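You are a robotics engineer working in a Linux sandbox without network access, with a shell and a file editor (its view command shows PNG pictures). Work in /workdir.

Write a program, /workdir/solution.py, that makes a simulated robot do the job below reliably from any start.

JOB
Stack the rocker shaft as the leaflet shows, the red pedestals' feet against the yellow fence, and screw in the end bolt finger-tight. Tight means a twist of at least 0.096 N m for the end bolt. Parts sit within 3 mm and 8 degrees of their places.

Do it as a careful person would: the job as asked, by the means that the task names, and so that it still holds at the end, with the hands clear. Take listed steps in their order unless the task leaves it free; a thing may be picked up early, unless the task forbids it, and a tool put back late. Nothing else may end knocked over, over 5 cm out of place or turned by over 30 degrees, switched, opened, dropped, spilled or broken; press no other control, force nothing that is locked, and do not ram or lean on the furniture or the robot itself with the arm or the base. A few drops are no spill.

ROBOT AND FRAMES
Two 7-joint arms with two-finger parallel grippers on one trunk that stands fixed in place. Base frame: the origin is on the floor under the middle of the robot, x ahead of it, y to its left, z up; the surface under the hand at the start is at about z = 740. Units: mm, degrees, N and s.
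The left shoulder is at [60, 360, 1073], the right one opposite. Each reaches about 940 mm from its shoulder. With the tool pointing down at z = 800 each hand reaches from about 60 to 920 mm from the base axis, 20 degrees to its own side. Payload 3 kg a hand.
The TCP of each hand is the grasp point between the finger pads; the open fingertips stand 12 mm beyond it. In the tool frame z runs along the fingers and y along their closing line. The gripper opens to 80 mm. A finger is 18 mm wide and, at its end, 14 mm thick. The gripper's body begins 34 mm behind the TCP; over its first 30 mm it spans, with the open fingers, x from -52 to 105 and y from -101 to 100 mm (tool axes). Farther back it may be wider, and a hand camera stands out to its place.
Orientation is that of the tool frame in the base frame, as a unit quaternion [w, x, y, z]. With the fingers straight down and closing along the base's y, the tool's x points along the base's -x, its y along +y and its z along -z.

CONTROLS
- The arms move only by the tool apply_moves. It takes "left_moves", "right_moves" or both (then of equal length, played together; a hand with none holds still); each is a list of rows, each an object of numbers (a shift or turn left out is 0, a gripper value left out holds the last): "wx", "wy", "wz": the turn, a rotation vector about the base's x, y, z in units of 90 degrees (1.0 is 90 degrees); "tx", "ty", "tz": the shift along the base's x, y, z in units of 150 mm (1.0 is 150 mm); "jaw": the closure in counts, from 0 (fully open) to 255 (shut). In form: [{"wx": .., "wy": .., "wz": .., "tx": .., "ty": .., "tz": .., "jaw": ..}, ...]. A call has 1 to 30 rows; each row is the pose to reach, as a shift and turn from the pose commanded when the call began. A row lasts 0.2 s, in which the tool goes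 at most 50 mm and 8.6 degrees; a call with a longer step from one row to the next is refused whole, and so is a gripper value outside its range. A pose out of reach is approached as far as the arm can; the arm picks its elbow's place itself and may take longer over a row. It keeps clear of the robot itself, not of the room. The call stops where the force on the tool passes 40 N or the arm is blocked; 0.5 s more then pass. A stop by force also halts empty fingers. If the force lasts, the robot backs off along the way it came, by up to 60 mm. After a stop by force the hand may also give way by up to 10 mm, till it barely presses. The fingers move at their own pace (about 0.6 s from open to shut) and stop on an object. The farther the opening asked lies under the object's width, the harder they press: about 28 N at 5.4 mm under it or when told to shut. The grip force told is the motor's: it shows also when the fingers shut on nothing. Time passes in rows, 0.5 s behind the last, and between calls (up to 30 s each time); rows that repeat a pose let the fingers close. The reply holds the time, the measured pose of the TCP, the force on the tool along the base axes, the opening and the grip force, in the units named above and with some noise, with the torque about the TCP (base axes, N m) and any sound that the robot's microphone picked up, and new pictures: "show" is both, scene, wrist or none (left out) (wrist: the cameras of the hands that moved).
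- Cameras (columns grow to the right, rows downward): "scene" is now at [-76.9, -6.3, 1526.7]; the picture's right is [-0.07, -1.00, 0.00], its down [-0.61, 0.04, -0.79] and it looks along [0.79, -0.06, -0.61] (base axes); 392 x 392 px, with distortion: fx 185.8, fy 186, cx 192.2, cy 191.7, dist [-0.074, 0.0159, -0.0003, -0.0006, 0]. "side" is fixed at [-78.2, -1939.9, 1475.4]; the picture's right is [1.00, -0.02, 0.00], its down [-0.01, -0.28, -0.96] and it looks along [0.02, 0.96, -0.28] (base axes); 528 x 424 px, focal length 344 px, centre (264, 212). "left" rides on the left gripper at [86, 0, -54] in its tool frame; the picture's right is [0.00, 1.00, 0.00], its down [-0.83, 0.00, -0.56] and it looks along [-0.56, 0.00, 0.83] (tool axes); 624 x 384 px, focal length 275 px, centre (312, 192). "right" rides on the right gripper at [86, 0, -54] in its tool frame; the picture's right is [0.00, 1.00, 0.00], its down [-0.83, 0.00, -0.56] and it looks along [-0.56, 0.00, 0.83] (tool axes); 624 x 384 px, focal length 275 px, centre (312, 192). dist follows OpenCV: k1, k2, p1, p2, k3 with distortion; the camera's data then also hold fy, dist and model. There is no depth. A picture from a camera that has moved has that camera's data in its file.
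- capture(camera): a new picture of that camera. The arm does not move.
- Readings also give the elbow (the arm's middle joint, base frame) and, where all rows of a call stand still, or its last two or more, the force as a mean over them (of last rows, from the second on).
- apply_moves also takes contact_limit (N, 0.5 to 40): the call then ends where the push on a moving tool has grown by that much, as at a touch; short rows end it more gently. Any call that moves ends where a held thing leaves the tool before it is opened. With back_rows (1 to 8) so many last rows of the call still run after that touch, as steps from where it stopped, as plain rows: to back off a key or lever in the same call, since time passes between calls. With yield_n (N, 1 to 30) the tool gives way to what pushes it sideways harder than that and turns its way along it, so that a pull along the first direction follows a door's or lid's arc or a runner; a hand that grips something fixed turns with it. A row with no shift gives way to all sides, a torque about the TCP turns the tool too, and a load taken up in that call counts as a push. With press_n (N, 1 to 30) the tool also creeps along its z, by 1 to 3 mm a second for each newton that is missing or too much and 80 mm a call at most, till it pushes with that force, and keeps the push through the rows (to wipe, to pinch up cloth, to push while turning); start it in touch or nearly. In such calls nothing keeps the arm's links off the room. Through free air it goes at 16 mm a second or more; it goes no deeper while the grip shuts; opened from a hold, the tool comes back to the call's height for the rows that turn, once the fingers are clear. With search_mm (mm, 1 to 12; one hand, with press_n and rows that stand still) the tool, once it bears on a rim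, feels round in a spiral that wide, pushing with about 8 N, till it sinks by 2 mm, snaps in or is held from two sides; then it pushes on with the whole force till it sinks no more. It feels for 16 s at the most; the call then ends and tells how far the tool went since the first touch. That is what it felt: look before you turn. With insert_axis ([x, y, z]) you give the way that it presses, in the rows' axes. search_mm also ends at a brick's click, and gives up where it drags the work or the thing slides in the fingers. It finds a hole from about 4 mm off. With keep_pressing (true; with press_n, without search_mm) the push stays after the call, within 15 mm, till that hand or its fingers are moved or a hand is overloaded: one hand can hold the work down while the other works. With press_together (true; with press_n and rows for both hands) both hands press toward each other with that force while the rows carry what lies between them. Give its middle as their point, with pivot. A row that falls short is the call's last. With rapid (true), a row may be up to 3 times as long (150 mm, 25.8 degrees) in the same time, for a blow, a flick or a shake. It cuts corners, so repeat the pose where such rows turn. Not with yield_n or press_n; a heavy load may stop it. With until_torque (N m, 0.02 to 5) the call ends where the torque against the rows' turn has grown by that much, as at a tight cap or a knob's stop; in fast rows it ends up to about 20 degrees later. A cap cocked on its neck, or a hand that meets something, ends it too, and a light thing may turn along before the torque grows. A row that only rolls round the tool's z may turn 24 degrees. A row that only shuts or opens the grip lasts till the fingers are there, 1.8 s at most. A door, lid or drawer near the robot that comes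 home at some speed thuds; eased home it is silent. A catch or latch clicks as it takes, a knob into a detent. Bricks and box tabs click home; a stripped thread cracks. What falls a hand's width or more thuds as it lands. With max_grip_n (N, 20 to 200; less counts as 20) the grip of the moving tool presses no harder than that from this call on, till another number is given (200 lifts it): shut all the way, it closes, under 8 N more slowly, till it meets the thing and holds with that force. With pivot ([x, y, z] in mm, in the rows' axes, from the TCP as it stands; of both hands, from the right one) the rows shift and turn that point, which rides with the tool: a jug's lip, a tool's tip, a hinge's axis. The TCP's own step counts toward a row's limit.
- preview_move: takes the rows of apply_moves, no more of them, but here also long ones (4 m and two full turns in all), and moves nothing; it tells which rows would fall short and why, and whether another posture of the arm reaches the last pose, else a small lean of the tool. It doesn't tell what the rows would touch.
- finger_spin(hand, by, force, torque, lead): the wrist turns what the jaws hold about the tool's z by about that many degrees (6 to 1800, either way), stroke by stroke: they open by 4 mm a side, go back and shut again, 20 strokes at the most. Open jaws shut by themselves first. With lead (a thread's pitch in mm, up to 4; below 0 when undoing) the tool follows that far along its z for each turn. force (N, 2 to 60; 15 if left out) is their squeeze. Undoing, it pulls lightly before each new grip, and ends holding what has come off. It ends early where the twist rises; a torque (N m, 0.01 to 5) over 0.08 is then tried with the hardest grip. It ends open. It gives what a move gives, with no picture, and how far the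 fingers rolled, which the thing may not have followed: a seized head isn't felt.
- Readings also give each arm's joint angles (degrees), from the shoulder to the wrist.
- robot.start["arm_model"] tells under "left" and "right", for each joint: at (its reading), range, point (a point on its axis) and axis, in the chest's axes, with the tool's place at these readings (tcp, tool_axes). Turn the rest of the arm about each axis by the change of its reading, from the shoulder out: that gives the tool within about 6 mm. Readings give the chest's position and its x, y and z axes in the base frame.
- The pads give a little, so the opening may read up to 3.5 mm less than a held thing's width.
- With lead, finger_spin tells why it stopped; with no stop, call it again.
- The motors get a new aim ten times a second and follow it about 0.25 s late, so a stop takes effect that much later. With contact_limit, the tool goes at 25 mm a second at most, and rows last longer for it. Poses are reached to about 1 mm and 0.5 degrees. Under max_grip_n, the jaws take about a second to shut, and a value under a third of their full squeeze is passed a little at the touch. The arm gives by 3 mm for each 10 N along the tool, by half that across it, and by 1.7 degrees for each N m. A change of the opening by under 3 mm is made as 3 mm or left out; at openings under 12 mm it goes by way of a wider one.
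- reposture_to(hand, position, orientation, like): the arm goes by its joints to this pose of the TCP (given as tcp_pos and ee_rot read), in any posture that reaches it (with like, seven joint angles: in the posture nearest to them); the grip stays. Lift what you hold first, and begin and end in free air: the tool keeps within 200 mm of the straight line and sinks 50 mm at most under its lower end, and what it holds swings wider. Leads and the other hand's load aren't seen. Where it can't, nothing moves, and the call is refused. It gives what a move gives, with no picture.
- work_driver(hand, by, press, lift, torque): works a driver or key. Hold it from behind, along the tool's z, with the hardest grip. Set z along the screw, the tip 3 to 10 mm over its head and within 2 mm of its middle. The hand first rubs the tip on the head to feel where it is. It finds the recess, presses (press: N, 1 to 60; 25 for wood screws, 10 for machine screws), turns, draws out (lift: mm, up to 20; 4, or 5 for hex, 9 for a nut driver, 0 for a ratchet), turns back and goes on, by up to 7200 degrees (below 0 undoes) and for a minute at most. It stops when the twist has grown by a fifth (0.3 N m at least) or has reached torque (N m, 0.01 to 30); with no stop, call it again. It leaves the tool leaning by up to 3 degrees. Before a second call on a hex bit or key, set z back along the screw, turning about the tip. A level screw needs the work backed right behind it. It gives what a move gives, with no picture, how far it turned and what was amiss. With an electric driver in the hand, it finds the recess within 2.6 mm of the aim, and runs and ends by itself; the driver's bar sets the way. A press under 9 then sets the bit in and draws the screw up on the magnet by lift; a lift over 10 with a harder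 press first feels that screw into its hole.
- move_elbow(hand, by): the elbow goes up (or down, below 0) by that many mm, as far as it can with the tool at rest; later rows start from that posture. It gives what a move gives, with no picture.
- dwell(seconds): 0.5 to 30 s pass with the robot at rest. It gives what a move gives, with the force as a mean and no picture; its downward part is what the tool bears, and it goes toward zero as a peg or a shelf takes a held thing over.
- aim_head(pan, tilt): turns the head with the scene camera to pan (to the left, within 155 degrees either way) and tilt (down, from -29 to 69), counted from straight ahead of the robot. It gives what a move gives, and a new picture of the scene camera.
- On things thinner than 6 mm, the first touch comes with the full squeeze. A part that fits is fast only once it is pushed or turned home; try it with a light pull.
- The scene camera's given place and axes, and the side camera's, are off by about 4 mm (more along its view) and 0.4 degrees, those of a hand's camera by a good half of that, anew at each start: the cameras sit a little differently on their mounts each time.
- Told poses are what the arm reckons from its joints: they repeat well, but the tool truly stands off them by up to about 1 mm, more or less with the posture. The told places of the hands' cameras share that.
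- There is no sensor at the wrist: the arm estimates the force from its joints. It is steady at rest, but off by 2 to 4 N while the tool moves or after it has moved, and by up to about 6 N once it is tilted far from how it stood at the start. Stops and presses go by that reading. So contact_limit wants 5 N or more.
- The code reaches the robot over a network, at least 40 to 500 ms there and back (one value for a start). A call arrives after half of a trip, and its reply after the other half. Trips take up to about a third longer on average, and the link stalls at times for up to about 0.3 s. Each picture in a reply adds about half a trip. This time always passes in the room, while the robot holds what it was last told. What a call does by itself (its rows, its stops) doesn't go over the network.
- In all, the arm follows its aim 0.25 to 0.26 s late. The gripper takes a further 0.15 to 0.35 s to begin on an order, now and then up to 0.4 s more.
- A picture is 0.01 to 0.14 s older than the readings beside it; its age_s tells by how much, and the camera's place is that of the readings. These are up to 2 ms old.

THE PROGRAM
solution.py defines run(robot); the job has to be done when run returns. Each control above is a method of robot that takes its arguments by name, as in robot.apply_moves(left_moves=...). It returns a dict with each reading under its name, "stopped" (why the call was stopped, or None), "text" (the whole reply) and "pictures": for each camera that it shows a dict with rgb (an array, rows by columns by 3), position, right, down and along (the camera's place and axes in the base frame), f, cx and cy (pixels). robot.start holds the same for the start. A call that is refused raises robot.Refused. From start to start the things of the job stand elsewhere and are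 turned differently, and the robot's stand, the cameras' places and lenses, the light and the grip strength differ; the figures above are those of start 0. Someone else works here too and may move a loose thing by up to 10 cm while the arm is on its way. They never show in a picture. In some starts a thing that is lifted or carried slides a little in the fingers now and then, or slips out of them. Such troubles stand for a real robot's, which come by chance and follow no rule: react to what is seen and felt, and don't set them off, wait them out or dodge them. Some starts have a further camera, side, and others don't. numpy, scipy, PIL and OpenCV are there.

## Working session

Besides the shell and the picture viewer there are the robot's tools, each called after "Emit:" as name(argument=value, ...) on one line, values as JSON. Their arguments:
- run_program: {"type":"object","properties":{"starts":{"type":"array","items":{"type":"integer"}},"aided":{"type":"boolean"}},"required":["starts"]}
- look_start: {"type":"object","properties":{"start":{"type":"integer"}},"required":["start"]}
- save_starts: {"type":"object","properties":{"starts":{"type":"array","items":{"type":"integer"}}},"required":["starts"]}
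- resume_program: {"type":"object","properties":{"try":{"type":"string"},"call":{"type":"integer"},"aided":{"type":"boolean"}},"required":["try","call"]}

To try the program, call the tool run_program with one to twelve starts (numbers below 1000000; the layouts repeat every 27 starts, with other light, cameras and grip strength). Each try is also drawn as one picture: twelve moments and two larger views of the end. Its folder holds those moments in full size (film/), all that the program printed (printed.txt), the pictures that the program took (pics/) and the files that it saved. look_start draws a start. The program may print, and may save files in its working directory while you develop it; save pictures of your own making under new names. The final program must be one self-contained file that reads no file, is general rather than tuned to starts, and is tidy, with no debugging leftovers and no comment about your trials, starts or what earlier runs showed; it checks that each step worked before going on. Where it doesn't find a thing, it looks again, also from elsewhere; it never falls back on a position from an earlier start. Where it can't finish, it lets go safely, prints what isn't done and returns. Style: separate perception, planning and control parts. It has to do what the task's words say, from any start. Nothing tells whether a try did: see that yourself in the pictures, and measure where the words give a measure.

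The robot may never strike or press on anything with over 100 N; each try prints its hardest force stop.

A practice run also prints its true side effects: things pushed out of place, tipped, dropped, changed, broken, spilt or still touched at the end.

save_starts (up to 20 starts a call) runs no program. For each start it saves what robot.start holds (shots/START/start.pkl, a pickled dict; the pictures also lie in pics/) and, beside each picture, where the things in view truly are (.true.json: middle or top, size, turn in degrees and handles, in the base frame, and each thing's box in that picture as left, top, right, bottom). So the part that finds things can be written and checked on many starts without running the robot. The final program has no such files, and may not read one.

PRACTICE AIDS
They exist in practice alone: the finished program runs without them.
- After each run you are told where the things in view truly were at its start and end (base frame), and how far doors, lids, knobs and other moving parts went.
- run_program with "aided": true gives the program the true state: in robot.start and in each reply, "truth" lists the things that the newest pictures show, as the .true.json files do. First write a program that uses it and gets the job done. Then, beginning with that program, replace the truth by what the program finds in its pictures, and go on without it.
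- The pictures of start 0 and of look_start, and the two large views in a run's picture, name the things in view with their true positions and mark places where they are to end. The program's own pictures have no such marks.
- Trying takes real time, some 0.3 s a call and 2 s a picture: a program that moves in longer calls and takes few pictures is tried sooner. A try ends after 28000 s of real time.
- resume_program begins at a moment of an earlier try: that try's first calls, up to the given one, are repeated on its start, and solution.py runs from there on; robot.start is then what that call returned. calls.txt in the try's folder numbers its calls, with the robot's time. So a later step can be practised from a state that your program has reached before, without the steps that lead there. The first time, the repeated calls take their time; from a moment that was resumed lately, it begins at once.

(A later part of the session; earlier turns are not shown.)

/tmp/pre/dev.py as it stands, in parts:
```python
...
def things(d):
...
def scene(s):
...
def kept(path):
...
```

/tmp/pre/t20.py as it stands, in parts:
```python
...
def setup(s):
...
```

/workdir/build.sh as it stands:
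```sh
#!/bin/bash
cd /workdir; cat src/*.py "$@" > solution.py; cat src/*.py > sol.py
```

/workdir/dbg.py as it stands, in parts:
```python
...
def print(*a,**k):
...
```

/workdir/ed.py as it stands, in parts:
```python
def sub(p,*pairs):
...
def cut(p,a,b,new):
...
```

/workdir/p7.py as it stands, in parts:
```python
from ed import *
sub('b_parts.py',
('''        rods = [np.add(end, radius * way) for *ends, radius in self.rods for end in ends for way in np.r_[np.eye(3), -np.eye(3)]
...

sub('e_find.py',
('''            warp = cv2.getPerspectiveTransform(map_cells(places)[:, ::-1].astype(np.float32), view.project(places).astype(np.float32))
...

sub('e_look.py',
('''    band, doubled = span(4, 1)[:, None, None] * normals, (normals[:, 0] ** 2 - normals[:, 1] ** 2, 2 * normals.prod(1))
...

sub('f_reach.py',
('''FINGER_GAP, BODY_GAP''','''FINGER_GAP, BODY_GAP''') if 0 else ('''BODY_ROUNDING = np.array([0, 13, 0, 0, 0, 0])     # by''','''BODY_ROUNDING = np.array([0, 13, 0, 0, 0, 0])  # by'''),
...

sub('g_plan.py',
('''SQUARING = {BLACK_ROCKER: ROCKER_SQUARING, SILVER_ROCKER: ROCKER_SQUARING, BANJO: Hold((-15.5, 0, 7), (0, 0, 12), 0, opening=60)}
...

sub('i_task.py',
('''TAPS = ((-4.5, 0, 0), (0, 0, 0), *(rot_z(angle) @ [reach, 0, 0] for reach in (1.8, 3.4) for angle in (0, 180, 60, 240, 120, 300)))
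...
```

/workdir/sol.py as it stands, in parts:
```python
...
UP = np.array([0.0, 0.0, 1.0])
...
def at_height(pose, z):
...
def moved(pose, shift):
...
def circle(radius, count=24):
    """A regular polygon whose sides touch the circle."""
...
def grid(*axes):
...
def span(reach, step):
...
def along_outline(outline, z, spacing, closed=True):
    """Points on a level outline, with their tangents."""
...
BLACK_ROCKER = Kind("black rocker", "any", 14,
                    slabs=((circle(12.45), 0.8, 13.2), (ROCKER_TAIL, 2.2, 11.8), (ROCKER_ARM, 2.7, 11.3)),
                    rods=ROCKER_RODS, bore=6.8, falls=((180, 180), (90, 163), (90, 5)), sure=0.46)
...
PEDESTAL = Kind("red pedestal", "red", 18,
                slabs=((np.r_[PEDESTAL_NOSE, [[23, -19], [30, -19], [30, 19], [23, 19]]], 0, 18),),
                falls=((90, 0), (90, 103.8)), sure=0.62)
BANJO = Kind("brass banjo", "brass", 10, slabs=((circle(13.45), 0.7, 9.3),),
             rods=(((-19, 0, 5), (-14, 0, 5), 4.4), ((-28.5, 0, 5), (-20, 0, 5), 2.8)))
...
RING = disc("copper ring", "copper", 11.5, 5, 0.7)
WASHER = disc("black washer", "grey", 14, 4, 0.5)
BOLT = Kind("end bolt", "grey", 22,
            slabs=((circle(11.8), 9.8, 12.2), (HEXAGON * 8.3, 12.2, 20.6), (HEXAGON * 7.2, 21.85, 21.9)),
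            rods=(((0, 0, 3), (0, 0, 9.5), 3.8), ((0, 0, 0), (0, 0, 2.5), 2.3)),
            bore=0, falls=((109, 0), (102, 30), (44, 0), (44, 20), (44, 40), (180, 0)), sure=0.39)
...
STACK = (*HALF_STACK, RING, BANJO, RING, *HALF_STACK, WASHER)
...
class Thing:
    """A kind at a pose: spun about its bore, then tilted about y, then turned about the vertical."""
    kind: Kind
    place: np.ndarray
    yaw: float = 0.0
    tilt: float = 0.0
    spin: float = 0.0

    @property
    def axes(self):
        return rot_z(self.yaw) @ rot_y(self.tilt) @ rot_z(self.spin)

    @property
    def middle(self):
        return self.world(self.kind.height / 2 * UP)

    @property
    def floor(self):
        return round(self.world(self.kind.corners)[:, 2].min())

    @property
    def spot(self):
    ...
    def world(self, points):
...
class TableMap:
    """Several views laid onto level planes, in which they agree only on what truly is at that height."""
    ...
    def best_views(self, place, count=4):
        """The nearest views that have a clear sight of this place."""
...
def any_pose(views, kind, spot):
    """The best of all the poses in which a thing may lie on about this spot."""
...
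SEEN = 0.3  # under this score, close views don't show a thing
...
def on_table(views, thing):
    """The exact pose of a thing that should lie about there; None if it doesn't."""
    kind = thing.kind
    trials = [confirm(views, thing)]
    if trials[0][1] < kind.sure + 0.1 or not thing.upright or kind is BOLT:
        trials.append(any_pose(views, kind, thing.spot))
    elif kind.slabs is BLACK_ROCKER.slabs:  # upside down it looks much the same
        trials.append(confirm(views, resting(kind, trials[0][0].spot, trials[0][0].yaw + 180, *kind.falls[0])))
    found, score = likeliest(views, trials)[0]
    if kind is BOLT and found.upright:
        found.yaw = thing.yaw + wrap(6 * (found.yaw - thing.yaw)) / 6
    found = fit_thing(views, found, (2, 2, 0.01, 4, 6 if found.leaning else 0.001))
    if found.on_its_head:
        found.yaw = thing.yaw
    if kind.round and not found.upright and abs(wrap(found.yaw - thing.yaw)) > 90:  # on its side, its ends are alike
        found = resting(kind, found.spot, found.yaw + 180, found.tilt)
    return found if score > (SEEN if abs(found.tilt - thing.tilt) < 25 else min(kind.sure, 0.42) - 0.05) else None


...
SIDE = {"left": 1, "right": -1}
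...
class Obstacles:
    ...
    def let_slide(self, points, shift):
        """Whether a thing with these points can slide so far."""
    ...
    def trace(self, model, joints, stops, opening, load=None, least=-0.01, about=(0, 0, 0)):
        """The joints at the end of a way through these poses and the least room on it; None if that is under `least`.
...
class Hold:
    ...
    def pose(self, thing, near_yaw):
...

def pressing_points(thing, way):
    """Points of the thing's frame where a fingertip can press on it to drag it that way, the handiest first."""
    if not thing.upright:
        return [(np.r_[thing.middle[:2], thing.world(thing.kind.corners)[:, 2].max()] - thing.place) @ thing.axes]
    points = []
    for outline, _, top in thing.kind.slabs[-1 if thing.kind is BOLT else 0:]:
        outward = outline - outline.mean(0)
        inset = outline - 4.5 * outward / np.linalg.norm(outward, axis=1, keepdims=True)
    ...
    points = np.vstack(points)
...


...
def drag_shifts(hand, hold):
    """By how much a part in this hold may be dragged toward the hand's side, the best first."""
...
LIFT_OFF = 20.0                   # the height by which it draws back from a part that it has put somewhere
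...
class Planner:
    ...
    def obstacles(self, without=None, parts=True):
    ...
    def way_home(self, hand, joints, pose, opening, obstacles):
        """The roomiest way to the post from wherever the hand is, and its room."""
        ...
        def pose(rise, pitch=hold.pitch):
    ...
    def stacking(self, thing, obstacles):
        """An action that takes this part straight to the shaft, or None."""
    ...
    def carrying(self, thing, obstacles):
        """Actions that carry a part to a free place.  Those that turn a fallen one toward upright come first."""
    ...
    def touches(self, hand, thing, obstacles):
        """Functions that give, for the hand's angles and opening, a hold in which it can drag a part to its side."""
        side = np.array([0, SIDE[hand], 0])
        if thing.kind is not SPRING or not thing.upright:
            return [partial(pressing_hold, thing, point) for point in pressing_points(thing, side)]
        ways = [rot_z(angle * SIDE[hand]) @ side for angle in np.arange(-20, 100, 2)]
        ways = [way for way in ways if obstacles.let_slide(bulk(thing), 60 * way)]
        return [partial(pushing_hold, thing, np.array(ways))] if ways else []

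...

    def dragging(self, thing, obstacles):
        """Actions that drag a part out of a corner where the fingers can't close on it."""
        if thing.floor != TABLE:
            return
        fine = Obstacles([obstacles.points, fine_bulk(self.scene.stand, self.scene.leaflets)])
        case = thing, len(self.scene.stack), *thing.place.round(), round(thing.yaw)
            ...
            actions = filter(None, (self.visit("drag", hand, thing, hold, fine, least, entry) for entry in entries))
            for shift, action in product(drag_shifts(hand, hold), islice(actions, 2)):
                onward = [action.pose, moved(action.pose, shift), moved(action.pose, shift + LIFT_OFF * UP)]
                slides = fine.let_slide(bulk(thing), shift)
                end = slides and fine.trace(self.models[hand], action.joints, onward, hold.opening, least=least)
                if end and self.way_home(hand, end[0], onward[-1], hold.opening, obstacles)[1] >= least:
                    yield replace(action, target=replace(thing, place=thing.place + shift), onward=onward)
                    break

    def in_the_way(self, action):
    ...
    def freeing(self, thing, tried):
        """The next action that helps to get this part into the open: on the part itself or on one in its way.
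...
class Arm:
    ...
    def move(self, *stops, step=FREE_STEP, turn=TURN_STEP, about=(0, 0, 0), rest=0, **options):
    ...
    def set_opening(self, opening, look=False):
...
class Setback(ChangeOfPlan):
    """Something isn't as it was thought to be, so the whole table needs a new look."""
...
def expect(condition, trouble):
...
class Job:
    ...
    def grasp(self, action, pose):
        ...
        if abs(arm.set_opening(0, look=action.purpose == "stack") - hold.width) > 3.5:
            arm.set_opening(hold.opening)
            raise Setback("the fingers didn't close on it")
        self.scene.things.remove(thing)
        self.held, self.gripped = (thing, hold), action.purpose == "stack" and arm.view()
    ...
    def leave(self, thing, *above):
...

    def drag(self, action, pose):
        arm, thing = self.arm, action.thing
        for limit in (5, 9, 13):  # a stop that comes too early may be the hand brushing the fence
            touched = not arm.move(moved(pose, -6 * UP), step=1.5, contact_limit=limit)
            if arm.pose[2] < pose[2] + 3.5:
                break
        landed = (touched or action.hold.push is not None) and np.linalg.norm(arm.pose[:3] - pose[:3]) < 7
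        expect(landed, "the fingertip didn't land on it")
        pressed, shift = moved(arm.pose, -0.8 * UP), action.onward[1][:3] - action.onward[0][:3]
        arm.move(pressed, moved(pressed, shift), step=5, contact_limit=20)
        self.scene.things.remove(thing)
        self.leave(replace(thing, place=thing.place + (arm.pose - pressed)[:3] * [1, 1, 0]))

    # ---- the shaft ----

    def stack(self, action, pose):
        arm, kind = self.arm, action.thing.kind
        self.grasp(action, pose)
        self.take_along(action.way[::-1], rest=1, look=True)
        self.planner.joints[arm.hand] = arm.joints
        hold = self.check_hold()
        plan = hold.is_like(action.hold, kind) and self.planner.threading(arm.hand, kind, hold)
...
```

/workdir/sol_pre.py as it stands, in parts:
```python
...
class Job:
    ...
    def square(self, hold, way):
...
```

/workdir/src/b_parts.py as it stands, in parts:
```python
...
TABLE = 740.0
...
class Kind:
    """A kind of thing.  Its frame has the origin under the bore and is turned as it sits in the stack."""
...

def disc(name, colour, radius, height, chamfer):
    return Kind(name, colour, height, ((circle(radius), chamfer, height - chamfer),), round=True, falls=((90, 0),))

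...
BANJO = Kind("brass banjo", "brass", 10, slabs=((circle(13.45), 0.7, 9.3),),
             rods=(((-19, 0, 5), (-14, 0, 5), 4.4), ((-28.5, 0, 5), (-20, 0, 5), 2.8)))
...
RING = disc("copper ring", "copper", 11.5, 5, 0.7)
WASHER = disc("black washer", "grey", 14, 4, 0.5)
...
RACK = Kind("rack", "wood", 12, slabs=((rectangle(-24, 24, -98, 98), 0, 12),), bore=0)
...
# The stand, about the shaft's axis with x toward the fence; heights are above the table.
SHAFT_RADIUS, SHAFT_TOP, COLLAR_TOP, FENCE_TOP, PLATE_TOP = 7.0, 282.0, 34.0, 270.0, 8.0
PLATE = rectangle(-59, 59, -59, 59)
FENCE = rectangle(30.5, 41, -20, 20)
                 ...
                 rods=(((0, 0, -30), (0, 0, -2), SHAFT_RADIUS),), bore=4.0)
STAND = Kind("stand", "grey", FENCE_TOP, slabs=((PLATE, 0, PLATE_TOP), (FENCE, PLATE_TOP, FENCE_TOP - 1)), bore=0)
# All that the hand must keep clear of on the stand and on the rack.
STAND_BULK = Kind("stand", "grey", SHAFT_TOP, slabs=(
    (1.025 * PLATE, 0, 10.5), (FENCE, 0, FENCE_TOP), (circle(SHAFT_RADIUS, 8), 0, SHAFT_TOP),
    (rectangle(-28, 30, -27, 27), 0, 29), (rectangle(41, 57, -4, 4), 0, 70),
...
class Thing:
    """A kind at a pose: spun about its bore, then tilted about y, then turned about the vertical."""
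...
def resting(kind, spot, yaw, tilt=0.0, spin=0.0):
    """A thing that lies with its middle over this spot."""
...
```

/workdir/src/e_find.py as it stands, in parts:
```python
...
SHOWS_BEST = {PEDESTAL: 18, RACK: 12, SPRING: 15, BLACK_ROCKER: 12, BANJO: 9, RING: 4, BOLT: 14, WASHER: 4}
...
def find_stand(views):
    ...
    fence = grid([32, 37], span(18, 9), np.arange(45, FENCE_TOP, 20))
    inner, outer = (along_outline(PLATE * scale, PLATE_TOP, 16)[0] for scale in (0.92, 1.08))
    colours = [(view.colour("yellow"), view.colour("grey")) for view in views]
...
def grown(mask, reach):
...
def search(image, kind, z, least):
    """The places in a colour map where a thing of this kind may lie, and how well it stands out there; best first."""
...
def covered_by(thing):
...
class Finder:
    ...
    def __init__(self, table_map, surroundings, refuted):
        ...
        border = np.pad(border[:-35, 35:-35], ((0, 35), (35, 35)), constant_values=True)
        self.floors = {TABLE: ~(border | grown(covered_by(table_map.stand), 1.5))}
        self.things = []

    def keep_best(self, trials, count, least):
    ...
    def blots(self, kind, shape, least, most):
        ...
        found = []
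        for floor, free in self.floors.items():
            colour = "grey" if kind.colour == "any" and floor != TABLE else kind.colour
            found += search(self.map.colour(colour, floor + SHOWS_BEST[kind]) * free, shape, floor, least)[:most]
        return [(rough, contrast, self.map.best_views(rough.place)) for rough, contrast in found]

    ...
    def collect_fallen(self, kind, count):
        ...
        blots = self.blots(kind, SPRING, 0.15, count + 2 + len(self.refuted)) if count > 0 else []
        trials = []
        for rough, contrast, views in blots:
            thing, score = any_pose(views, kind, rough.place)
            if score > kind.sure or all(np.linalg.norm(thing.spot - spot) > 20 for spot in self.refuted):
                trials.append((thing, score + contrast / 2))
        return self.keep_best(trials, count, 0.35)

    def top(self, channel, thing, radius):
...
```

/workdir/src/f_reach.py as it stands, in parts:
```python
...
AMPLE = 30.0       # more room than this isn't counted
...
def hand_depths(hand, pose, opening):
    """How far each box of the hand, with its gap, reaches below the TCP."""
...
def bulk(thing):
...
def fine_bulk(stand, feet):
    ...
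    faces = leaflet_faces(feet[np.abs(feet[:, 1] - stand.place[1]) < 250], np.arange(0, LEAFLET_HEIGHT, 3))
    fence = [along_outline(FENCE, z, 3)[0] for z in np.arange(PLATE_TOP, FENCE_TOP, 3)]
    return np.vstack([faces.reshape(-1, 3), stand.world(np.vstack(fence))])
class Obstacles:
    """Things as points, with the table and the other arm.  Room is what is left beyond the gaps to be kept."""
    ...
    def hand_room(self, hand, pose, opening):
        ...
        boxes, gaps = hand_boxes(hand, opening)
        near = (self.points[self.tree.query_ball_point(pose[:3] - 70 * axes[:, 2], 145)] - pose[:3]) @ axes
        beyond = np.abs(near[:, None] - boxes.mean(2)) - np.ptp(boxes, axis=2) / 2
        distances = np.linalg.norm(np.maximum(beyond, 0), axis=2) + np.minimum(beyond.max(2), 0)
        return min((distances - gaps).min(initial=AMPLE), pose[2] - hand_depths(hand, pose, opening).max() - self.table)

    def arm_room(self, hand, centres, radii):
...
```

View /workdir/v/near.png

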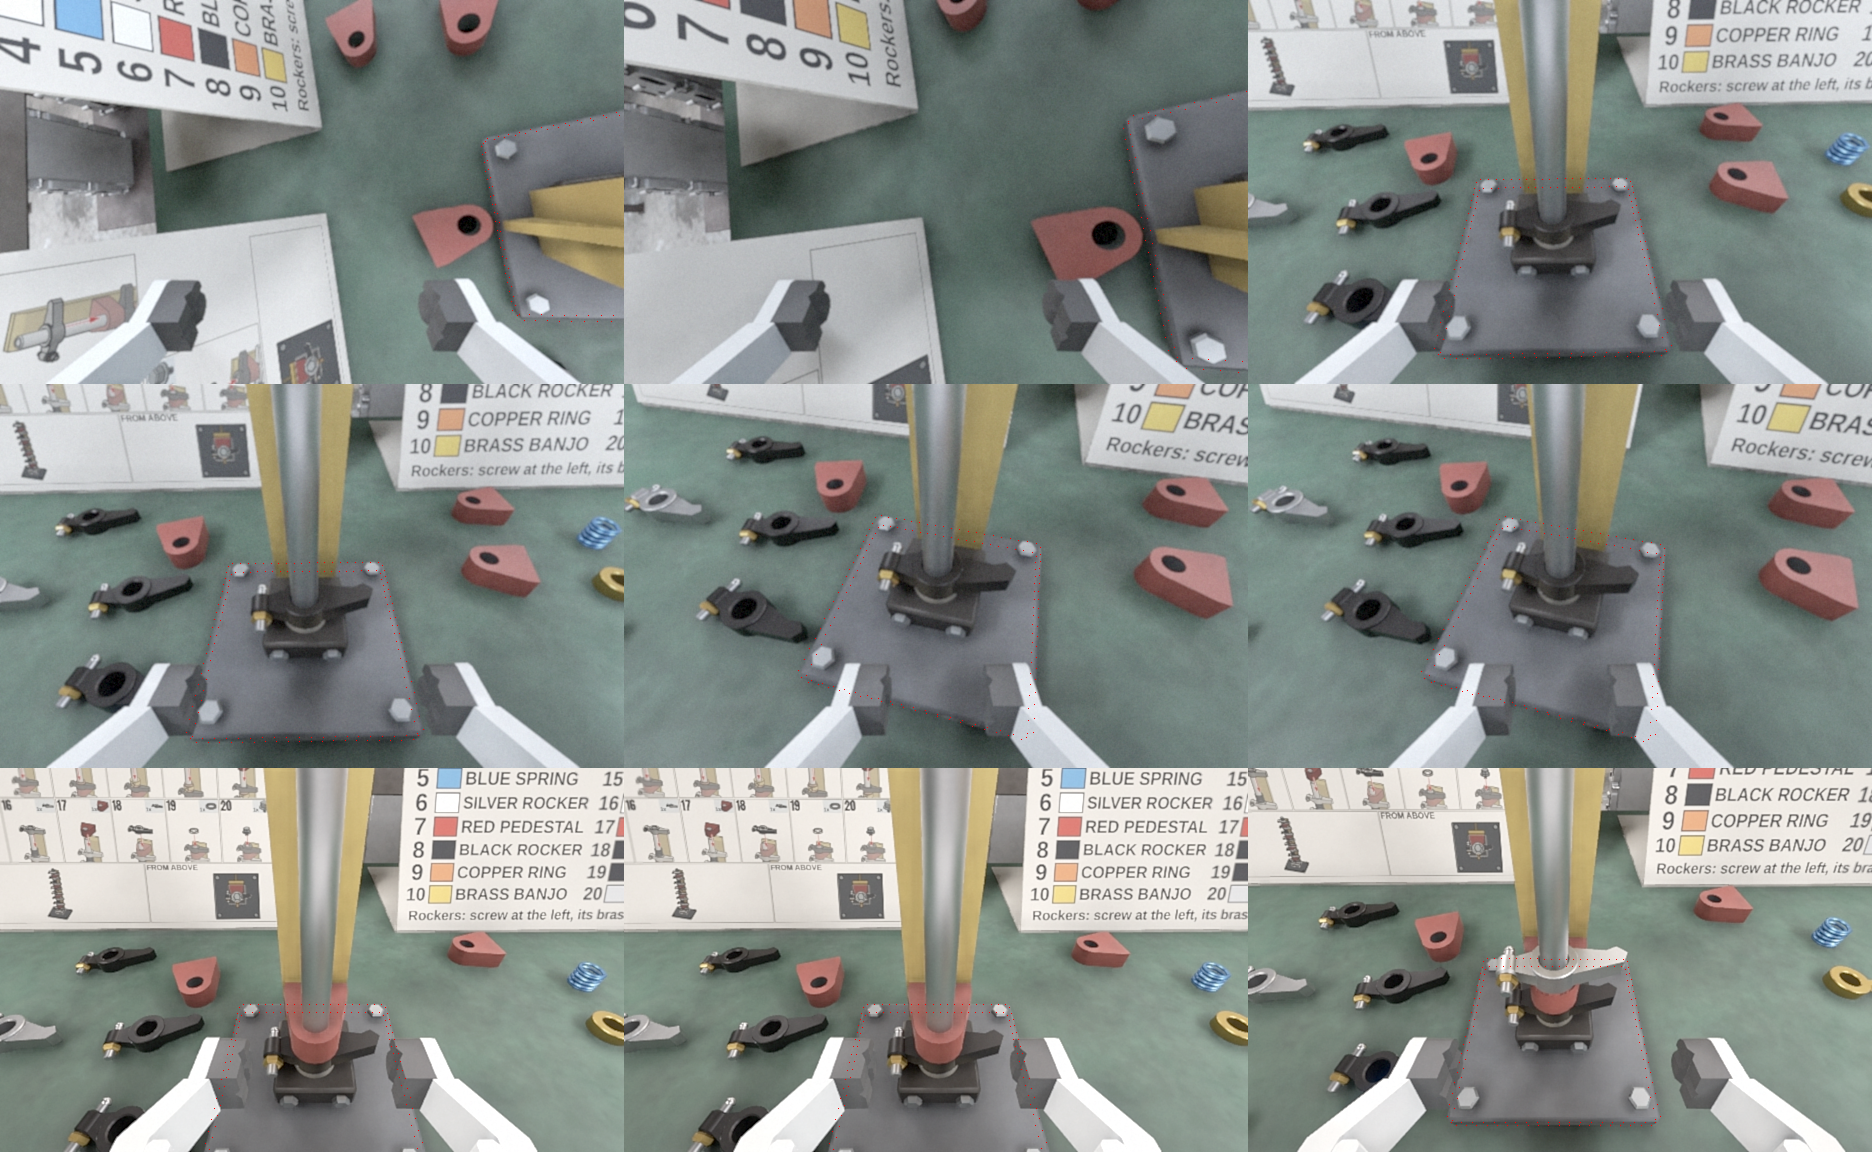

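```bash
cd /workdir; cat > t69.py <<'E'
from dev import *
from sol import *
import sys,time,glob
from multiprocessing import Pool
SP=np.array([p for p in grid(span(50,25),span(50,25),[10]) if np.abs(p[:2]).max()==50 and tuple(p[:2])!=(50,0)])
def one(a):
    f,kind=a; kind={k.name:k for k in (*STACK,BOLT)}[kind]
    V,st,n=kept(f); t0=time.time(); M=TableMap(V,st,sum(k.height for k in STACK[:n]))
    R=sorted([any_pose(M.best_views(p),kind,p) for p in st.world(SP)],key=lambda r:-r[1])[:3]
    return f'{f[5:-11]} n={n} {kind.name} t={time.time()-t0:.0f} '+' '.join(f'[{(t.middle-st.place)[:2].round()} {t.yaw:.0f} {t.tilt} {s:.2f}]' for t,s in R)
cv2.setNumThreads(1)
F=['runs/042_start285/072_survey.pkl',sorted(glob.glob('runs/042_start294/*_survey.pkl'))[2]]
with Pool(2) as p:
    for l in p.imap(one,[(f,k.name) for k in (BANJO,RING,SPRING,WASHER,PEDESTAL,BLACK_ROCKER,BOLT) for f in F]): print(l,flush=True)
E
export OMP_NUM_THREADS=1; time python t69.py
```

```text
042_start285/072 n=8 brass banjo t=12 [[-41.  46.] -6 0.0 0.76] [[-41.  46.] -6 0.0 0.76] [[-41.  46.] -6 0.0 0.73]
042_start294/047 n=4 brass banjo t=9 [[ 50. -12.] 60 0.0 0.25] [[47. 10.] 80 0.0 0.17] [[-49. -49.] -69 0.0 0.00]
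042_start285/072 n=8 copper ring t=11 [[-37. -59.] 87 90 0.00] [[-60. -13.] 0 90 0.00] [[-59. -13.] 0 90 0.00]
042_start294/047 n=4 copper ring t=8 [[-60. -41.] 0 90 0.00] [[-60.  -6.] 0 90 0.00] [[-59.  12.] 180 90 0.00]
042_start285/072 n=8 blue spring t=7 [[-48. -49.] -180 0.0 0.00] [[-67. -16.] 0 90 0.00] [[-28.  -0.] -177 90 0.00]
042_start294/047 n=4 blue spring t=11 [[-49. -49.] -180 0.0 0.00] [[-67. -46.] -177 90 0.00] [[-66.  17.] -178 90 0.00]
042_start285/072 n=8 black washer t=8 [[-59.  -9.] 178 90 0.45] [[-59. -20.] 178 90 0.45] [[-58.   1.] -3 90 0.44]
042_start294/047 n=4 black washer t=8 [[ 42. -23.] -20 90 0.49] [[-59.  22.] 0 90 0.49] [[-59.  27.] 0 90 0.47]
042_start285/072 n=8 red pedestal t=19 [[-47. -46.] 69 0.0 0.00] [[-66. -40.] -178 90 0.00] [[-49.   8.] 0 0.0 0.00]
042_start294/047 n=4 red pedestal t=16 [[-49. -48.] 32 0.0 0.00] [[-67. -39.] -180 90 0.00] [[-49.  -1.] 2 0.0 0.00]
042_start285/072 n=8 black rocker t=36 [[-40.  45.] 22 0.0 0.39] [[-41.  46.] 3 0.0 0.36] [[36. -1.] -182 90 0.28]
042_start294/047 n=4 black rocker t=40 [[ -4. -59.] -86 90 0.27] [[ 19. -60.] -86 90 0.27] [[ 37. -11.] -6 90 0.27]
042_start285/072 n=8 end bolt t=29 [[-48. -47.] 3 0.0 0.28] [[-50. -41.] -68 44 0.27] [[24. 51.] 90 109 0.25]
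042_start294/047 n=4 end bolt t=37 [[-49.  48.] 120 0.0 0.33] [[-49.  41.] 80 44 0.29] [[-55. -52.] 28 44 0.29]
real	2m13.226s
user	4m8.131s
sys	0m0.969s
```

```bash
cd /workdir; for k in "red pedestal" "brass banjo" "copper ring" "black washer" "blue spring" "black rocker" "silver rocker" "end bolt"; do echo -n "$k: "; grep -h "table#.*$k" runs/04[02]_start*/log.txt | grep -v "s0.00" | grep -oE " s0\.[0-9]+" | sort | head -32 | tr -d '\n' | sed 's/s0//g'; echo; done
cat > p8.py <<'E'
from ed import *
sub('b_parts.py',
('''def disc(name, colour, radius, height, chamfer):
    return Kind(name, colour, height, ((circle(radius), chamfer, height - chamfer),), round=True, falls=((90, 0),))''',
'''def disc(name, colour, radius, height, chamfer, **more):
    return Kind(name, colour, height, slabs=((circle(radius), chamfer, height - chamfer),), round=True, **more)'''),
('''SPRING = replace(disc("blue spring", "blue", 10.3, 20, 1.2), bore=7.4)
RING = disc("copper ring", "copper", 11.5, 5, 0.7)''','''SPRING = disc("blue spring", "blue", 10.3, 20, 1.2, bore=7.4, falls=((90, 0),))
RING = disc("copper ring", "copper", 11.5, 5, 0.7, falls=((90, 0),))'''),
('''((-28.5, 0, 5), (-20, 0, 5), 2.8)))''','''((-28.5, 0, 5), (-20, 0, 5), 2.8)), sure=0.58)'''),
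('''FENCE_TOP, PLATE_TOP = 7.0, 282.0, 34.0, 270.0, 8.0
''','''FENCE_TOP = 7.0, 282.0, 34.0, 270.0
PLATE_RIM, PLATE_TOP = 8.0, 10.0  # its edge is chamfered
'''),
('''((PLATE, 0, PLATE_TOP), (FENCE, PLATE_TOP, FENCE_TOP - 1))''','''((PLATE, 0, PLATE_RIM), (FENCE, PLATE_RIM, FENCE_TOP - 1))'''),
('''(1.025 * PLATE, 0, 10.5)''','''(1.025 * PLATE, 0, PLATE_TOP)'''))
sub('f_reach.py',('''np.arange(PLATE_TOP, FENCE_TOP, 3)''','''np.arange(PLATE_RIM, FENCE_TOP, 3)'''))
sub('e_find.py',
('''along_outline(PLATE * scale, PLATE_TOP, 16)''','''along_outline(PLATE * scale, PLATE_RIM, 16)'''),
('''        self.floors = {TABLE: ~(border | grown(covered_by(table_map.stand), 1.5))}
''','''        plate = covered_by(table_map.stand)
        self.floors = {TABLE: ~(border | grown(plate, 1.5)), TABLE + PLATE_TOP: grown(plate, 20) & grown(~plate, 40)}
'''),
('''        for floor, free in self.floors.items():
            colour = "grey" if kind.colour == "any" and floor != TABLE else kind.colour
            found += search(self.map.colour(colour, floor + SHOWS_BEST[kind]) * free, shape, floor, least)[:most]
''','''        for floor in self.floors.keys() - {TABLE + PLATE_TOP}:
            colour = "grey" if kind.colour == "any" and floor != TABLE else kind.colour
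            image = self.map.colour(colour, floor + SHOWS_BEST[kind]) * self.floors[floor]
            found += search(image, shape, floor, least)[:most]
'''),
('''        trials = []
        for rough, contrast, views in blots:
            thing, score = any_pose(views, kind, rough.place)
            if score > kind.sure or all(np.linalg.norm(thing.spot - spot) > 20 for spot in self.refuted):
                trials.append((thing, score + contrast / 2))
        return self.keep_best(trials, count, 0.35)
''','''        trials = [(*any_pose(views, kind, rough.place), contrast) for rough, contrast, views in blots]
        if sum(score > kind.sure and not self.misses(thing) for thing, score, _ in trials) < count and kind is not RACK:
            trials += [(thing, score, 0.6) for thing, score in self.on_plate(kind) if score > 0.36]
        trials = [(thing, score + contrast / 2 - 0.15 * self.misses(thing)) for thing, score, contrast in trials
                  if score > kind.sure or not self.misses(thing)]
        return self.keep_best(trials, count, 0.35)

    def on_plate(self, kind):
        """The best poses all round the stand's plate, against whose grey not every colour stands out."""
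        spots = [spot for spot in grid(span(50, 25), span(50, 25), [PLATE_TOP]) if np.abs(spot).max() == 50]
        return [any_pose(self.map.best_views(spot), kind, spot) for spot in self.map.stand.world(spots)]

    def misses(self, thing):
        return sum(np.linalg.norm(thing.spot - spot) < 20 for spot in self.refuted)
'''))
E
python p8.py; ./build.sh dbg.py; cat > t70.py <<'E'
# can the planner pick parts off the plate?
from t20 import *
def one(a):
    kind,n,xy,yaw,fall=a; kind={k.name:k for k in (*STACK,BOLT)}[kind]
    t0=time.time(); P=setup(1); sc=P.scene; z=774
    for k in STACK[:n]: sc.stack.append(Thing(k,np.r_[sc.stand.place[:2],z],sc.stand.yaw)); z+=k.height
    sc.things=[t for t in sc.things if t.kind is RACK]
    t=resting(kind,sc.stand.world([*xy,10]),yaw,*fall); sc.things.append(t)
    if P.obstacles(t).tree.query(bulk(t)[bulk(t)[:,2]>756.5])[0].min(initial=9)<1.5: return None
    a=P.stacking(t,P.obstacles(t)) or next(P.carrying(t,P.obstacles(t)),None)
    return f'{kind.name} n={n} {xy} {yaw} {fall} -> '+(f'{a.purpose} {a.hand} p{a.pose[4]:.0f}' if a else 'NONE')+f' t={time.time()-t0:.0f}'
if __name__=='__main__':
  rng=np.random.default_rng(1); A=[]
  for k in (BANJO,RING,SPRING,WASHER,PEDESTAL,BLACK_ROCKER,BOLT):
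    for i in range(8):
        s=rng.uniform(-52,30); d=rng.uniform(43,55); xy=[(-d,rng.uniform(-40,40)),(s,d),(s,-d)][rng.integers(3)]
        F=[(0,0),*k.falls]; n=[j for j,q in enumerate((*STACK,BOLT)) if q is k]
        A.append((k.name,int(rng.choice(n)),tuple(int(v) for v in xy),int(rng.integers(360)),F[rng.integers(len(F))*(i%2)]))
  with Pool(2) as p:
    for l in p.imap(one,A):
        if l: print(l,flush=True)
E
export OMP_NUM_THREADS=1; time timeout 200 python t70.py
```

```text
red pedestal:  .40 .43 .43 .44 .66 .74 .75 .76 .76 .76 .76 .77 .77 .78 .78 .78 .78 .78 .78 .79 .79 .79 .79 .79 .79 .79 .79 .79 .79 .80 .80 .80
brass banjo:  .37 .38 .40 .41 .41 .42 .42 .42 .42 .44 .44 .44 .45 .46 .51 .51 .53 .65 .68 .68 .69 .71 .71 .71 .72 .72 .72 .72 .73 .73 .73 .73
copper ring:  .65 .69 .69 .69 .71 .71 .72 .72 .72 .72 .73 .73 .73 .73 .74 .74 .74 .75 .75 .75 .75 .75 .75 .75 .75 .75 .76 .76 .76 .76 .76 .76
black washer:  .68 .68 .69 .69 .70 .71 .71 .71 .71 .71 .72 .72 .72 .72 .73 .73 .73 .74 .74 .75 .75 .75 .75 .76 .76 .77
blue spring:  .29 .48 .50 .53 .53 .53 .54 .54 .54 .55 .55 .55 .55 .56 .56 .56 .56 .57 .57 .58 .58 .58 .59 .59 .59 .59 .59 .59 .60 .60 .60 .60
black rocker:  .29 .46 .55 .56 .56 .57 .57 .58 .58 .59 .59 .59 .59 .59 .59 .59 .59 .59 .60 .60 .60 .60 .60 .60 .60 .60 .60 .60 .60 .60 .60 .60
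silver rocker:  .38 .44 .44 .45 .46 .49 .50 .51 .52 .52 .52 .52 .52 .52 .53 .53 .53 .53 .53 .53 .53 .53 .53 .53 .54 .54 .54 .54 .54 .54 .54 .54
end bolt:  .45 .47 .48 .51 .51 .52 .52 .52 .53 .53 .54 .54 .54 .54 .54 .54 .55 .55 .55 .55 .56 .56 .57 .57 .57 .58 .59 .59 .60 .60 .60 .60
brass banjo n=8 (-10, -54) 341 (0, 0) -> NONE t=1
brass banjo n=8 (-48, 26) 147 (0, 0) -> carry left p20 t=2
brass banjo n=8 (-6, -43) 193 (0, 0) -> NONE t=1
brass banjo n=8 (-52, -15) 163 (0, 0) -> carry left p20 t=2
brass banjo n=8 (-41, 47) 94 (0, 0) -> carry right p-12 t=3
brass banjo n=8 (-46, -1) 353 (0, 0) -> NONE t=1
brass banjo n=8 (26, -51) 99 (0, 0) -> NONE t=1
brass banjo n=8 (-54, 1) 41 (0, 0) -> carry right p20 t=3
copper ring n=9 (0, -52) 153 (0, 0) -> NONE t=2
copper ring n=9 (-8, 48) 277 (90, 0) -> NONE t=1
copper ring n=9 (-3, 46) 242 (0, 0) -> NONE t=2
copper ring n=9 (-44, 25) 273 (90, 0) -> NONE t=1
copper ring n=7 (-36, 52) 79 (0, 0) -> NONE t=2
copper ring n=7 (18, 53) 330 (0, 0) -> NONE t=1
copper ring n=7 (0, -51) 169 (0, 0) -> NONE t=1
copper ring n=7 (0, -52) 15 (0, 0) -> NONE t=2
blue spring n=3 (21, -48) 176 (0, 0) -> NONE t=3
blue spring n=13 (-52, 30) 96 (0, 0) -> carry left p-44 t=10
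blue spring n=3 (-45, 26) 277 (0, 0) -> carry right p-12 t=5
blue spring n=13 (-47, -14) 267 (0, 0) -> NONE t=6
blue spring n=3 (-19, 43) 219 (0, 0) -> NONE t=4
blue spring n=13 (0, 47) 57 (0, 0) -> NONE t=5
blue spring n=3 (-50, 24) 347 (0, 0) -> carry left p20 t=5
blue spring n=3 (-54, -20) 111 (0, 0) -> carry right p-24 t=3
black washer n=17 (-30, -52) 46 (0, 0) -> NONE t=2
black washer n=17 (-21, 48) 164 (0, 0) -> NONE t=2
black washer n=17 (-3, 53) 131 (0, 0) -> NONE t=2
black washer n=17 (-47, -31) 73 (0, 0) -> NONE t=2
black washer n=17 (-28, -46) 207 (0, 0) -> NONE t=1
black washer n=17 (27, -52) 273 (0, 0) -> NONE t=1
black washer n=17 (-3, 54) 180 (0, 0) -> NONE t=2
black washer n=17 (-48, -22) 47 (0, 0) -> NONE t=2
red pedestal n=15 (-10, -52) 285 (0, 0) -> NONE t=1
red pedestal n=5 (-39, -54) 229 (90, 103.8) -> carry right p24 t=1
red pedestal n=5 (-41, -51) 338 (0, 0) -> NONE t=1
red pedestal n=11 (-47, 37) 290 (90, 103.8) -> NONE t=0
red pedestal n=15 (-9, -46) 346 (0, 0) -> NONE t=1
red pedestal n=11 (29, -52) 231 (90, 0) -> NONE t=0
red pedestal n=5 (-49, -38) 215 (0, 0) -> carry right p0 t=2
red pedestal n=1 (-28, -51) 165 (90, 103.8) -> NONE t=0
black rocker n=6 (-50, 46) 84 (0, 0) -> carry left p-12 t=4
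black rocker n=6 (-2, 52) 341 (90, 5) -> NONE t=0
black rocker n=6 (-49, -48) 285 (0, 0) -> carry right p20 t=1
black rocker n=16 (-33, -49) 201 (90, 163) -> carry right p25 t=1
black rocker n=6 (-51, 8) 124 (0, 0) -> carry right p-44 t=1
black rocker n=0 (-8, -50) 126 (0, 0) -> NONE t=0
end bolt n=18 (-40, 51) 48 (0, 0) -> carry left p20 t=1
end bolt n=18 (-45, 2) 118 (44, 0) -> NONE t=1
end bolt n=18 (26, 54) 241 (0, 0) -> NONE t=1
end bolt n=18 (24, -43) 232 (102, 30) -> NONE t=0
end bolt n=18 (-44, 50) 95 (0, 0) -> carry left p-24 t=2
end bolt n=18 (-51, 12) 22 (44, 20) -> NONE t=0
end bolt n=18 (-48, 14) 56 (0, 0) -> NONE t=1
end bolt n=18 (-50, 43) 137 (102, 30) -> carry left p23 t=4
real	0m54.238s
user	1m33.810s
sys	0m8.694s
```

```bash
cd /workdir; cat > p9.py <<'E'
from ed import *
sub('b_parts.py',('''    @property
    def upright(self):''','''    @property
    def on_plate(self):
        return self.floor == TABLE + PLATE_TOP

    @property
    def upright(self):'''))
sub('e_find.py',('self.on_plate(kind)','self.try_plate(kind)'),('def on_plate(self, kind)','def try_plate(self, kind)'))
sub('e_look.py',('''    return found if score > (SEEN if abs(found.tilt - thing.tilt) < 25 else min(kind.sure, 0.42) - 0.05) else None''',
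'''    least = max(SEEN if abs(found.tilt - thing.tilt) < 25 else SEEN + 0.07, kind.sure - 0.15)
    return found if score > least else None'''))
sub('g_plan.py',
('''def pressing_points(thing, way):
    """Points of the thing's frame where a fingertip can press on it to drag it that way, the handiest first."""''',
'''def sliding_bulk(thing):
    """Its points, so that the plate doesn't count as being in the way of a thing that lies on it."""
    return bulk(thing) + 3.5 * thing.on_plate * UP


def pressing_points(thing, way):
    """Points of the thing's frame where a fingertip can press on that side of it, the handiest first."""'''),
('''        side = np.array([0, SIDE[hand], 0])
        if thing.kind is not SPRING or not thing.upright:
            return [partial(pressing_hold, thing, point) for point in pressing_points(thing, side)]
''','''        side = np.array([0, SIDE[hand], 0])
        if thing.kind is not SPRING or not thing.upright:
            # Pressed on its outer side, it would be flipped over the plate's edge.
            end = (self.scene.stand.place - thing.middle) * [1, 1, 0] if thing.on_plate else side
            return [partial(pressing_hold, thing, point) for point in pressing_points(thing, end)]
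'''),
('''obstacles.let_slide(bulk(thing), 60 * way)''','''obstacles.let_slide(sliding_bulk(thing), 60 * way)'''),
('''        if thing.floor != TABLE:
            return
''','''        if thing.floor > TABLE + PLATE_TOP:
            return
'''),
('''            for shift, action in product(drag_shifts(hand, hold), islice(actions, 2)):
                onward = [action.pose, moved(action.pose, shift), moved(action.pose, shift + LIFT_OFF * UP)]
                slides = fine.let_slide(bulk(thing), shift)
                end = slides and fine.trace(self.models[hand], action.joints, onward, hold.opening, least=least)
                if end and self.way_home(hand, end[0], onward[-1], hold.opening, obstacles)[1] >= least:
                    yield replace(action, target=replace(thing, place=thing.place + shift), onward=onward)
                    break
''','''            for shift, action in product(self.slides(hand, thing, hold, fine), islice(actions, 2)):
                onward = [action.pose, moved(action.pose, shift), moved(action.pose, shift + LIFT_OFF * UP)]
                end = fine.trace(self.models[hand], action.joints, onward, hold.opening, least=least)
                if end and self.way_home(hand, end[0], onward[-1], hold.opening, obstacles)[1] >= least:
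                    target = replace(thing, place=thing.place + shift + (TABLE - thing.floor) * UP)
                    yield replace(action, target=target, onward=onward)
                    break
'''),
('''    def dragging(self, thing, obstacles):''','''    def slides(self, hand, thing, hold, obstacles):
        """The shifts by which a part can be dragged, the best first.  Off the plate, those that go well out of it."""
        shifts = [shift for shift in drag_shifts(hand, hold) if obstacles.let_slide(sliding_bulk(thing), shift)]
        if not thing.on_plate:
            return shifts
        place, axes = thing.middle - self.scene.stand.place, self.scene.stand.axes
        return sorted((shift for shift in shifts if np.abs((place + shift) @ axes).max() > 90), key=np.linalg.norm)

    def dragging(self, thing, obstacles):'''))
cut('i_task.py','    def drag(self, action, pose):','    # ---- the shaft','''    def drag(self, action, pose):
        arm, thing, pushed = self.arm, action.thing, action.hold.push is not None
        for limit in (5, 9, 13):  # a stop that comes too early may be the hand brushing the fence
            touched = not arm.move(moved(pose, -6 * UP), step=1.5, contact_limit=limit)
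            if arm.pose[2] < pose[2] + 3.5:
                break
        expect((touched or pushed) and np.linalg.norm(arm.pose[:3] - pose[:3]) < 7, "the fingertip didn't land on it")
        began, shift = arm.pose, action.onward[1][:3] - action.onward[0][:3]
        legs = int(np.linalg.norm(shift) / 12) if thing.on_plate and not pushed else 1
        for leg in range(legs):
            if leg:  # the fingertip follows the part down from the plate
                arm.move(moved(arm.pose, 4 * UP))
                arm.move(at_height(arm.pose, began[2] - PLATE_TOP - 4), step=1.5, contact_limit=5)
            pressed = moved(arm.pose, -0.8 * UP)
            if not arm.move(pressed, moved(pressed, shift / legs), step=5, contact_limit=20):
                break
        self.scene.things.remove(thing)
        short = (began[:3] + shift - arm.pose[:3]) * [1, 1, 0]
        self.leave(replace(action.target, place=action.target.place - short))

''')
sub('i_task.py',('''            arm.set_opening(hold.opening)
            raise Setback("the fingers didn't close on it")''','''            arm.set_opening(hold.opening)
            self.refuted.append(thing.spot)
            raise Setback("the fingers didn't close on it")'''))
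E
python p9.py; ./build.sh dbg.py; grep -nE '^.{121,}$' sol.py; cat > t71.py <<'E'
from t70 import *
def two(a):
    kind,n,xy,yaw,fall=a; kind={k.name:k for k in (*STACK,BOLT)}[kind]
    t0=time.time(); P=setup(1); sc=P.scene; z=774
    for k in STACK[:n]: sc.stack.append(Thing(k,np.r_[sc.stand.place[:2],z],sc.stand.yaw)); z+=k.height
    sc.things=[t for t in sc.things if t.kind is RACK]
    t=resting(kind,sc.stand.world([*xy,10]),yaw,*fall); sc.things.append(t)
    a=P.freeing(t,[])
    return f'{kind.name} n={n} {xy} {yaw} {fall} -> '+(f'{a.purpose} {a.hand} {a.pose[3:].round()} o{a.hold.opening:.0f} {(a.target.place-t.place).round()}' if a else 'NONE '+str([round(e[0]) for v in P.pressings.values() for e in v]))+f' t={time.time()-t0:.0f}'
A=[('copper ring',9,(0,-52),0,(0,0)),('black washer',17,(-47,-31),0,(0,0)),('brass banjo',8,(-6,-43),193,(0,0)),('blue spring',13,(0,47),0,(0,0)),
('red pedestal',15,(-10,-52),285,(0,0)),('black rocker',6,(-2,52),341,(90,5)),('end bolt',18,(-45,2),118,(44,0)),('blue spring',13,(-47,-14),0,(0,0))]
with Pool(2) as p:
    for l in p.imap(two,A): print(l,flush=True)
E
export OMP_NUM_THREADS=1; time timeout 300 python t71.py
```

```text
copper ring n=9 (0, -52) 0 (0, 0) -> drag right [187. -53.  10.] o80 [  0. -60. -10.] t=125
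black washer n=17 (-47, -31) 0 (0, 0) -> drag right [-19.  21.  -3.] o80 [-50. -15. -10.] t=171
brass banjo n=8 (-6, -43) 193 (0, 0) -> drag right [-77. -67. -12.] o80 [  0. -60. -10.] t=123
real	5m0.019s
user	0m0.707s
sys	0m0.215s
```

```bash
cd /workdir; pkill -f t71.py; ps aux --sort=-%cpu | head -5 | cut -c1-200; sed -e 's/^with Pool.*/import cProfile,pstats; pr=cProfile.Profile(); print(pr.runcall(two,A[0])); pstats.Stats(pr).sort_stats("cumtime").print_stats(22)/; /^    for l in p.imap/d' t71.py > t72.py; export OMP_NUM_THREADS=1; timeout 200 python t72.py | cut -c1-150 | grep -v "^$" | head -32
```

```text
USER       PID %CPU %MEM    VSZ   RSS TTY      STAT START   TIME COMMAND
root        51  0.9  0.0      0     0 ?        S    Dec25  11:09 [kswapd0]
root      5781  0.5  0.0      0     0 ?        I    Dec25   5:13 [kdamond.0]
root         1  0.4  0.3  67524 14832 ?        S<Ll Dec25   5:29 /process_api --firecracker-init --addr 0.0.0.0:2024 --max-ws-buffer-size 32768 --block-local-connections --log-vsock-port 5002 --contro
copper ring n=9 (0, -52) 0 (0, 0) -> drag right [187. -53.  10.] o80 [  0. -60. -10.] t=123
         15361256 function calls (15361186 primitive calls) in 122.250 seconds
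   Ordered by: cumulative time
   List reduced from 330 to 22 due to restriction <22>
   ncalls  tottime  percall  cumtime  percall filename:lineno(function)
        1    0.000    0.000  122.557  122.557 /workdir/t72.py:2(two)
        1    0.000    0.000  122.468  122.468 /workdir/sol.py:1678(freeing)
        2    0.001    0.000  120.463   60.231 /workdir/sol.py:1641(dragging)
        2    0.067    0.034  118.408   59.204 /workdir/sol.py:1596(pressing)
    23628    0.326    0.000  117.638    0.005 /workdir/sol.py:1612(cost)
    23644    0.077    0.000  111.813    0.005 /workdir/sol.py:1605(room)
    23644    2.148    0.000  109.468    0.005 /workdir/sol.py:1600(room_at)
    17801   32.610    0.002   94.068    0.005 /workdir/sol.py:1104(hand_room)
      124    0.003    0.000   50.245    0.405 /workdir/sol.py:1616(improved)
   331793   48.500    0.000   48.500    0.000 {method 'reduce' of 'numpy.ufunc' objects}
    72083    0.114    0.000   33.856    0.000 {method 'max' of 'numpy.ndarray' objects}
    24997    0.594    0.000    7.863    0.000 /workdir/sol.py:1042(stretched)
    24139    5.645    0.000    7.300    0.000 /workdir/sol.py:1112(arm_room)
    23644    0.481    0.000    5.541    0.000 /workdir/sol.py:1298(pressing_hold)
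    19145    0.348    0.000    3.781    0.000 /workdir/sol.py:1069(hand_depths)
   140215    0.888    0.000    3.774    0.000 /workdir/sol.py:51(tool_axes)
    36946    0.631    0.000    3.719    0.000 /workdir/sol.py:1062(hand_boxes)
```

```bash
cd /workdir; cat > p10.py <<'E'
from ed import *
sub('f_reach.py',('''        near = (self.points[self.tree.query_ball_point(pose[:3] - 70 * axes[:, 2], 145)] - pose[:3]) @ axes
        beyond = np.abs(near[:, None] - boxes.mean(2)) - np.ptp(boxes, axis=2) / 2
        distances = np.linalg.norm(np.maximum(beyond, 0), axis=2) + np.minimum(beyond.max(2), 0)
        return min((distances - gaps).min(initial=AMPLE), pose[2] - hand_depths(hand, pose, opening).max() - self.table)
''','''        near = axes.T @ (self.points[self.tree.query_ball_point(pose[:3] - 70 * axes[:, 2], 145)] - pose[:3]).T
        low, high = boxes.T[..., None]
        beyond = np.maximum(low - near[:, None], near[:, None] - high)  # by axis, box and point
        distances = np.sqrt(np.square(np.maximum(beyond, 0)).sum(0)) + np.minimum(beyond.max(0), 0)
        room = (distances.min(1, initial=np.inf) - gaps).min(initial=AMPLE)
        return min(room, pose[2] - hand_depths(hand, pose, opening).max() - self.table)
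'''))
E
python p10.py; ./build.sh dbg.py; export OMP_NUM_THREADS=1; cat > t73.py <<'E'
from t20 import *
import sol_pre
P=setup(1); ob=P.obstacles(); o2=sol_pre.Obstacles([ob.points]); rng=np.random.default_rng(0)
X=[np.r_[P.scene.stand.place+rng.uniform([-90,-90,10],[90,90,90]),rng.uniform([-180,-50,-50],[180,30,50])] for _ in range(500)]
t0=time.time(); a=[ob.hand_room('left',x,40) for x in X]; t1=time.time(); b=[o2.hand_room('left',x,40) for x in X]; print(t1-t0,time.time()-t1,np.abs(np.subtract(a,b)).max())
E
python t73.py
```

```text
0.5177042484283447 1.4622576236724854 7.105427357601002e-15
```

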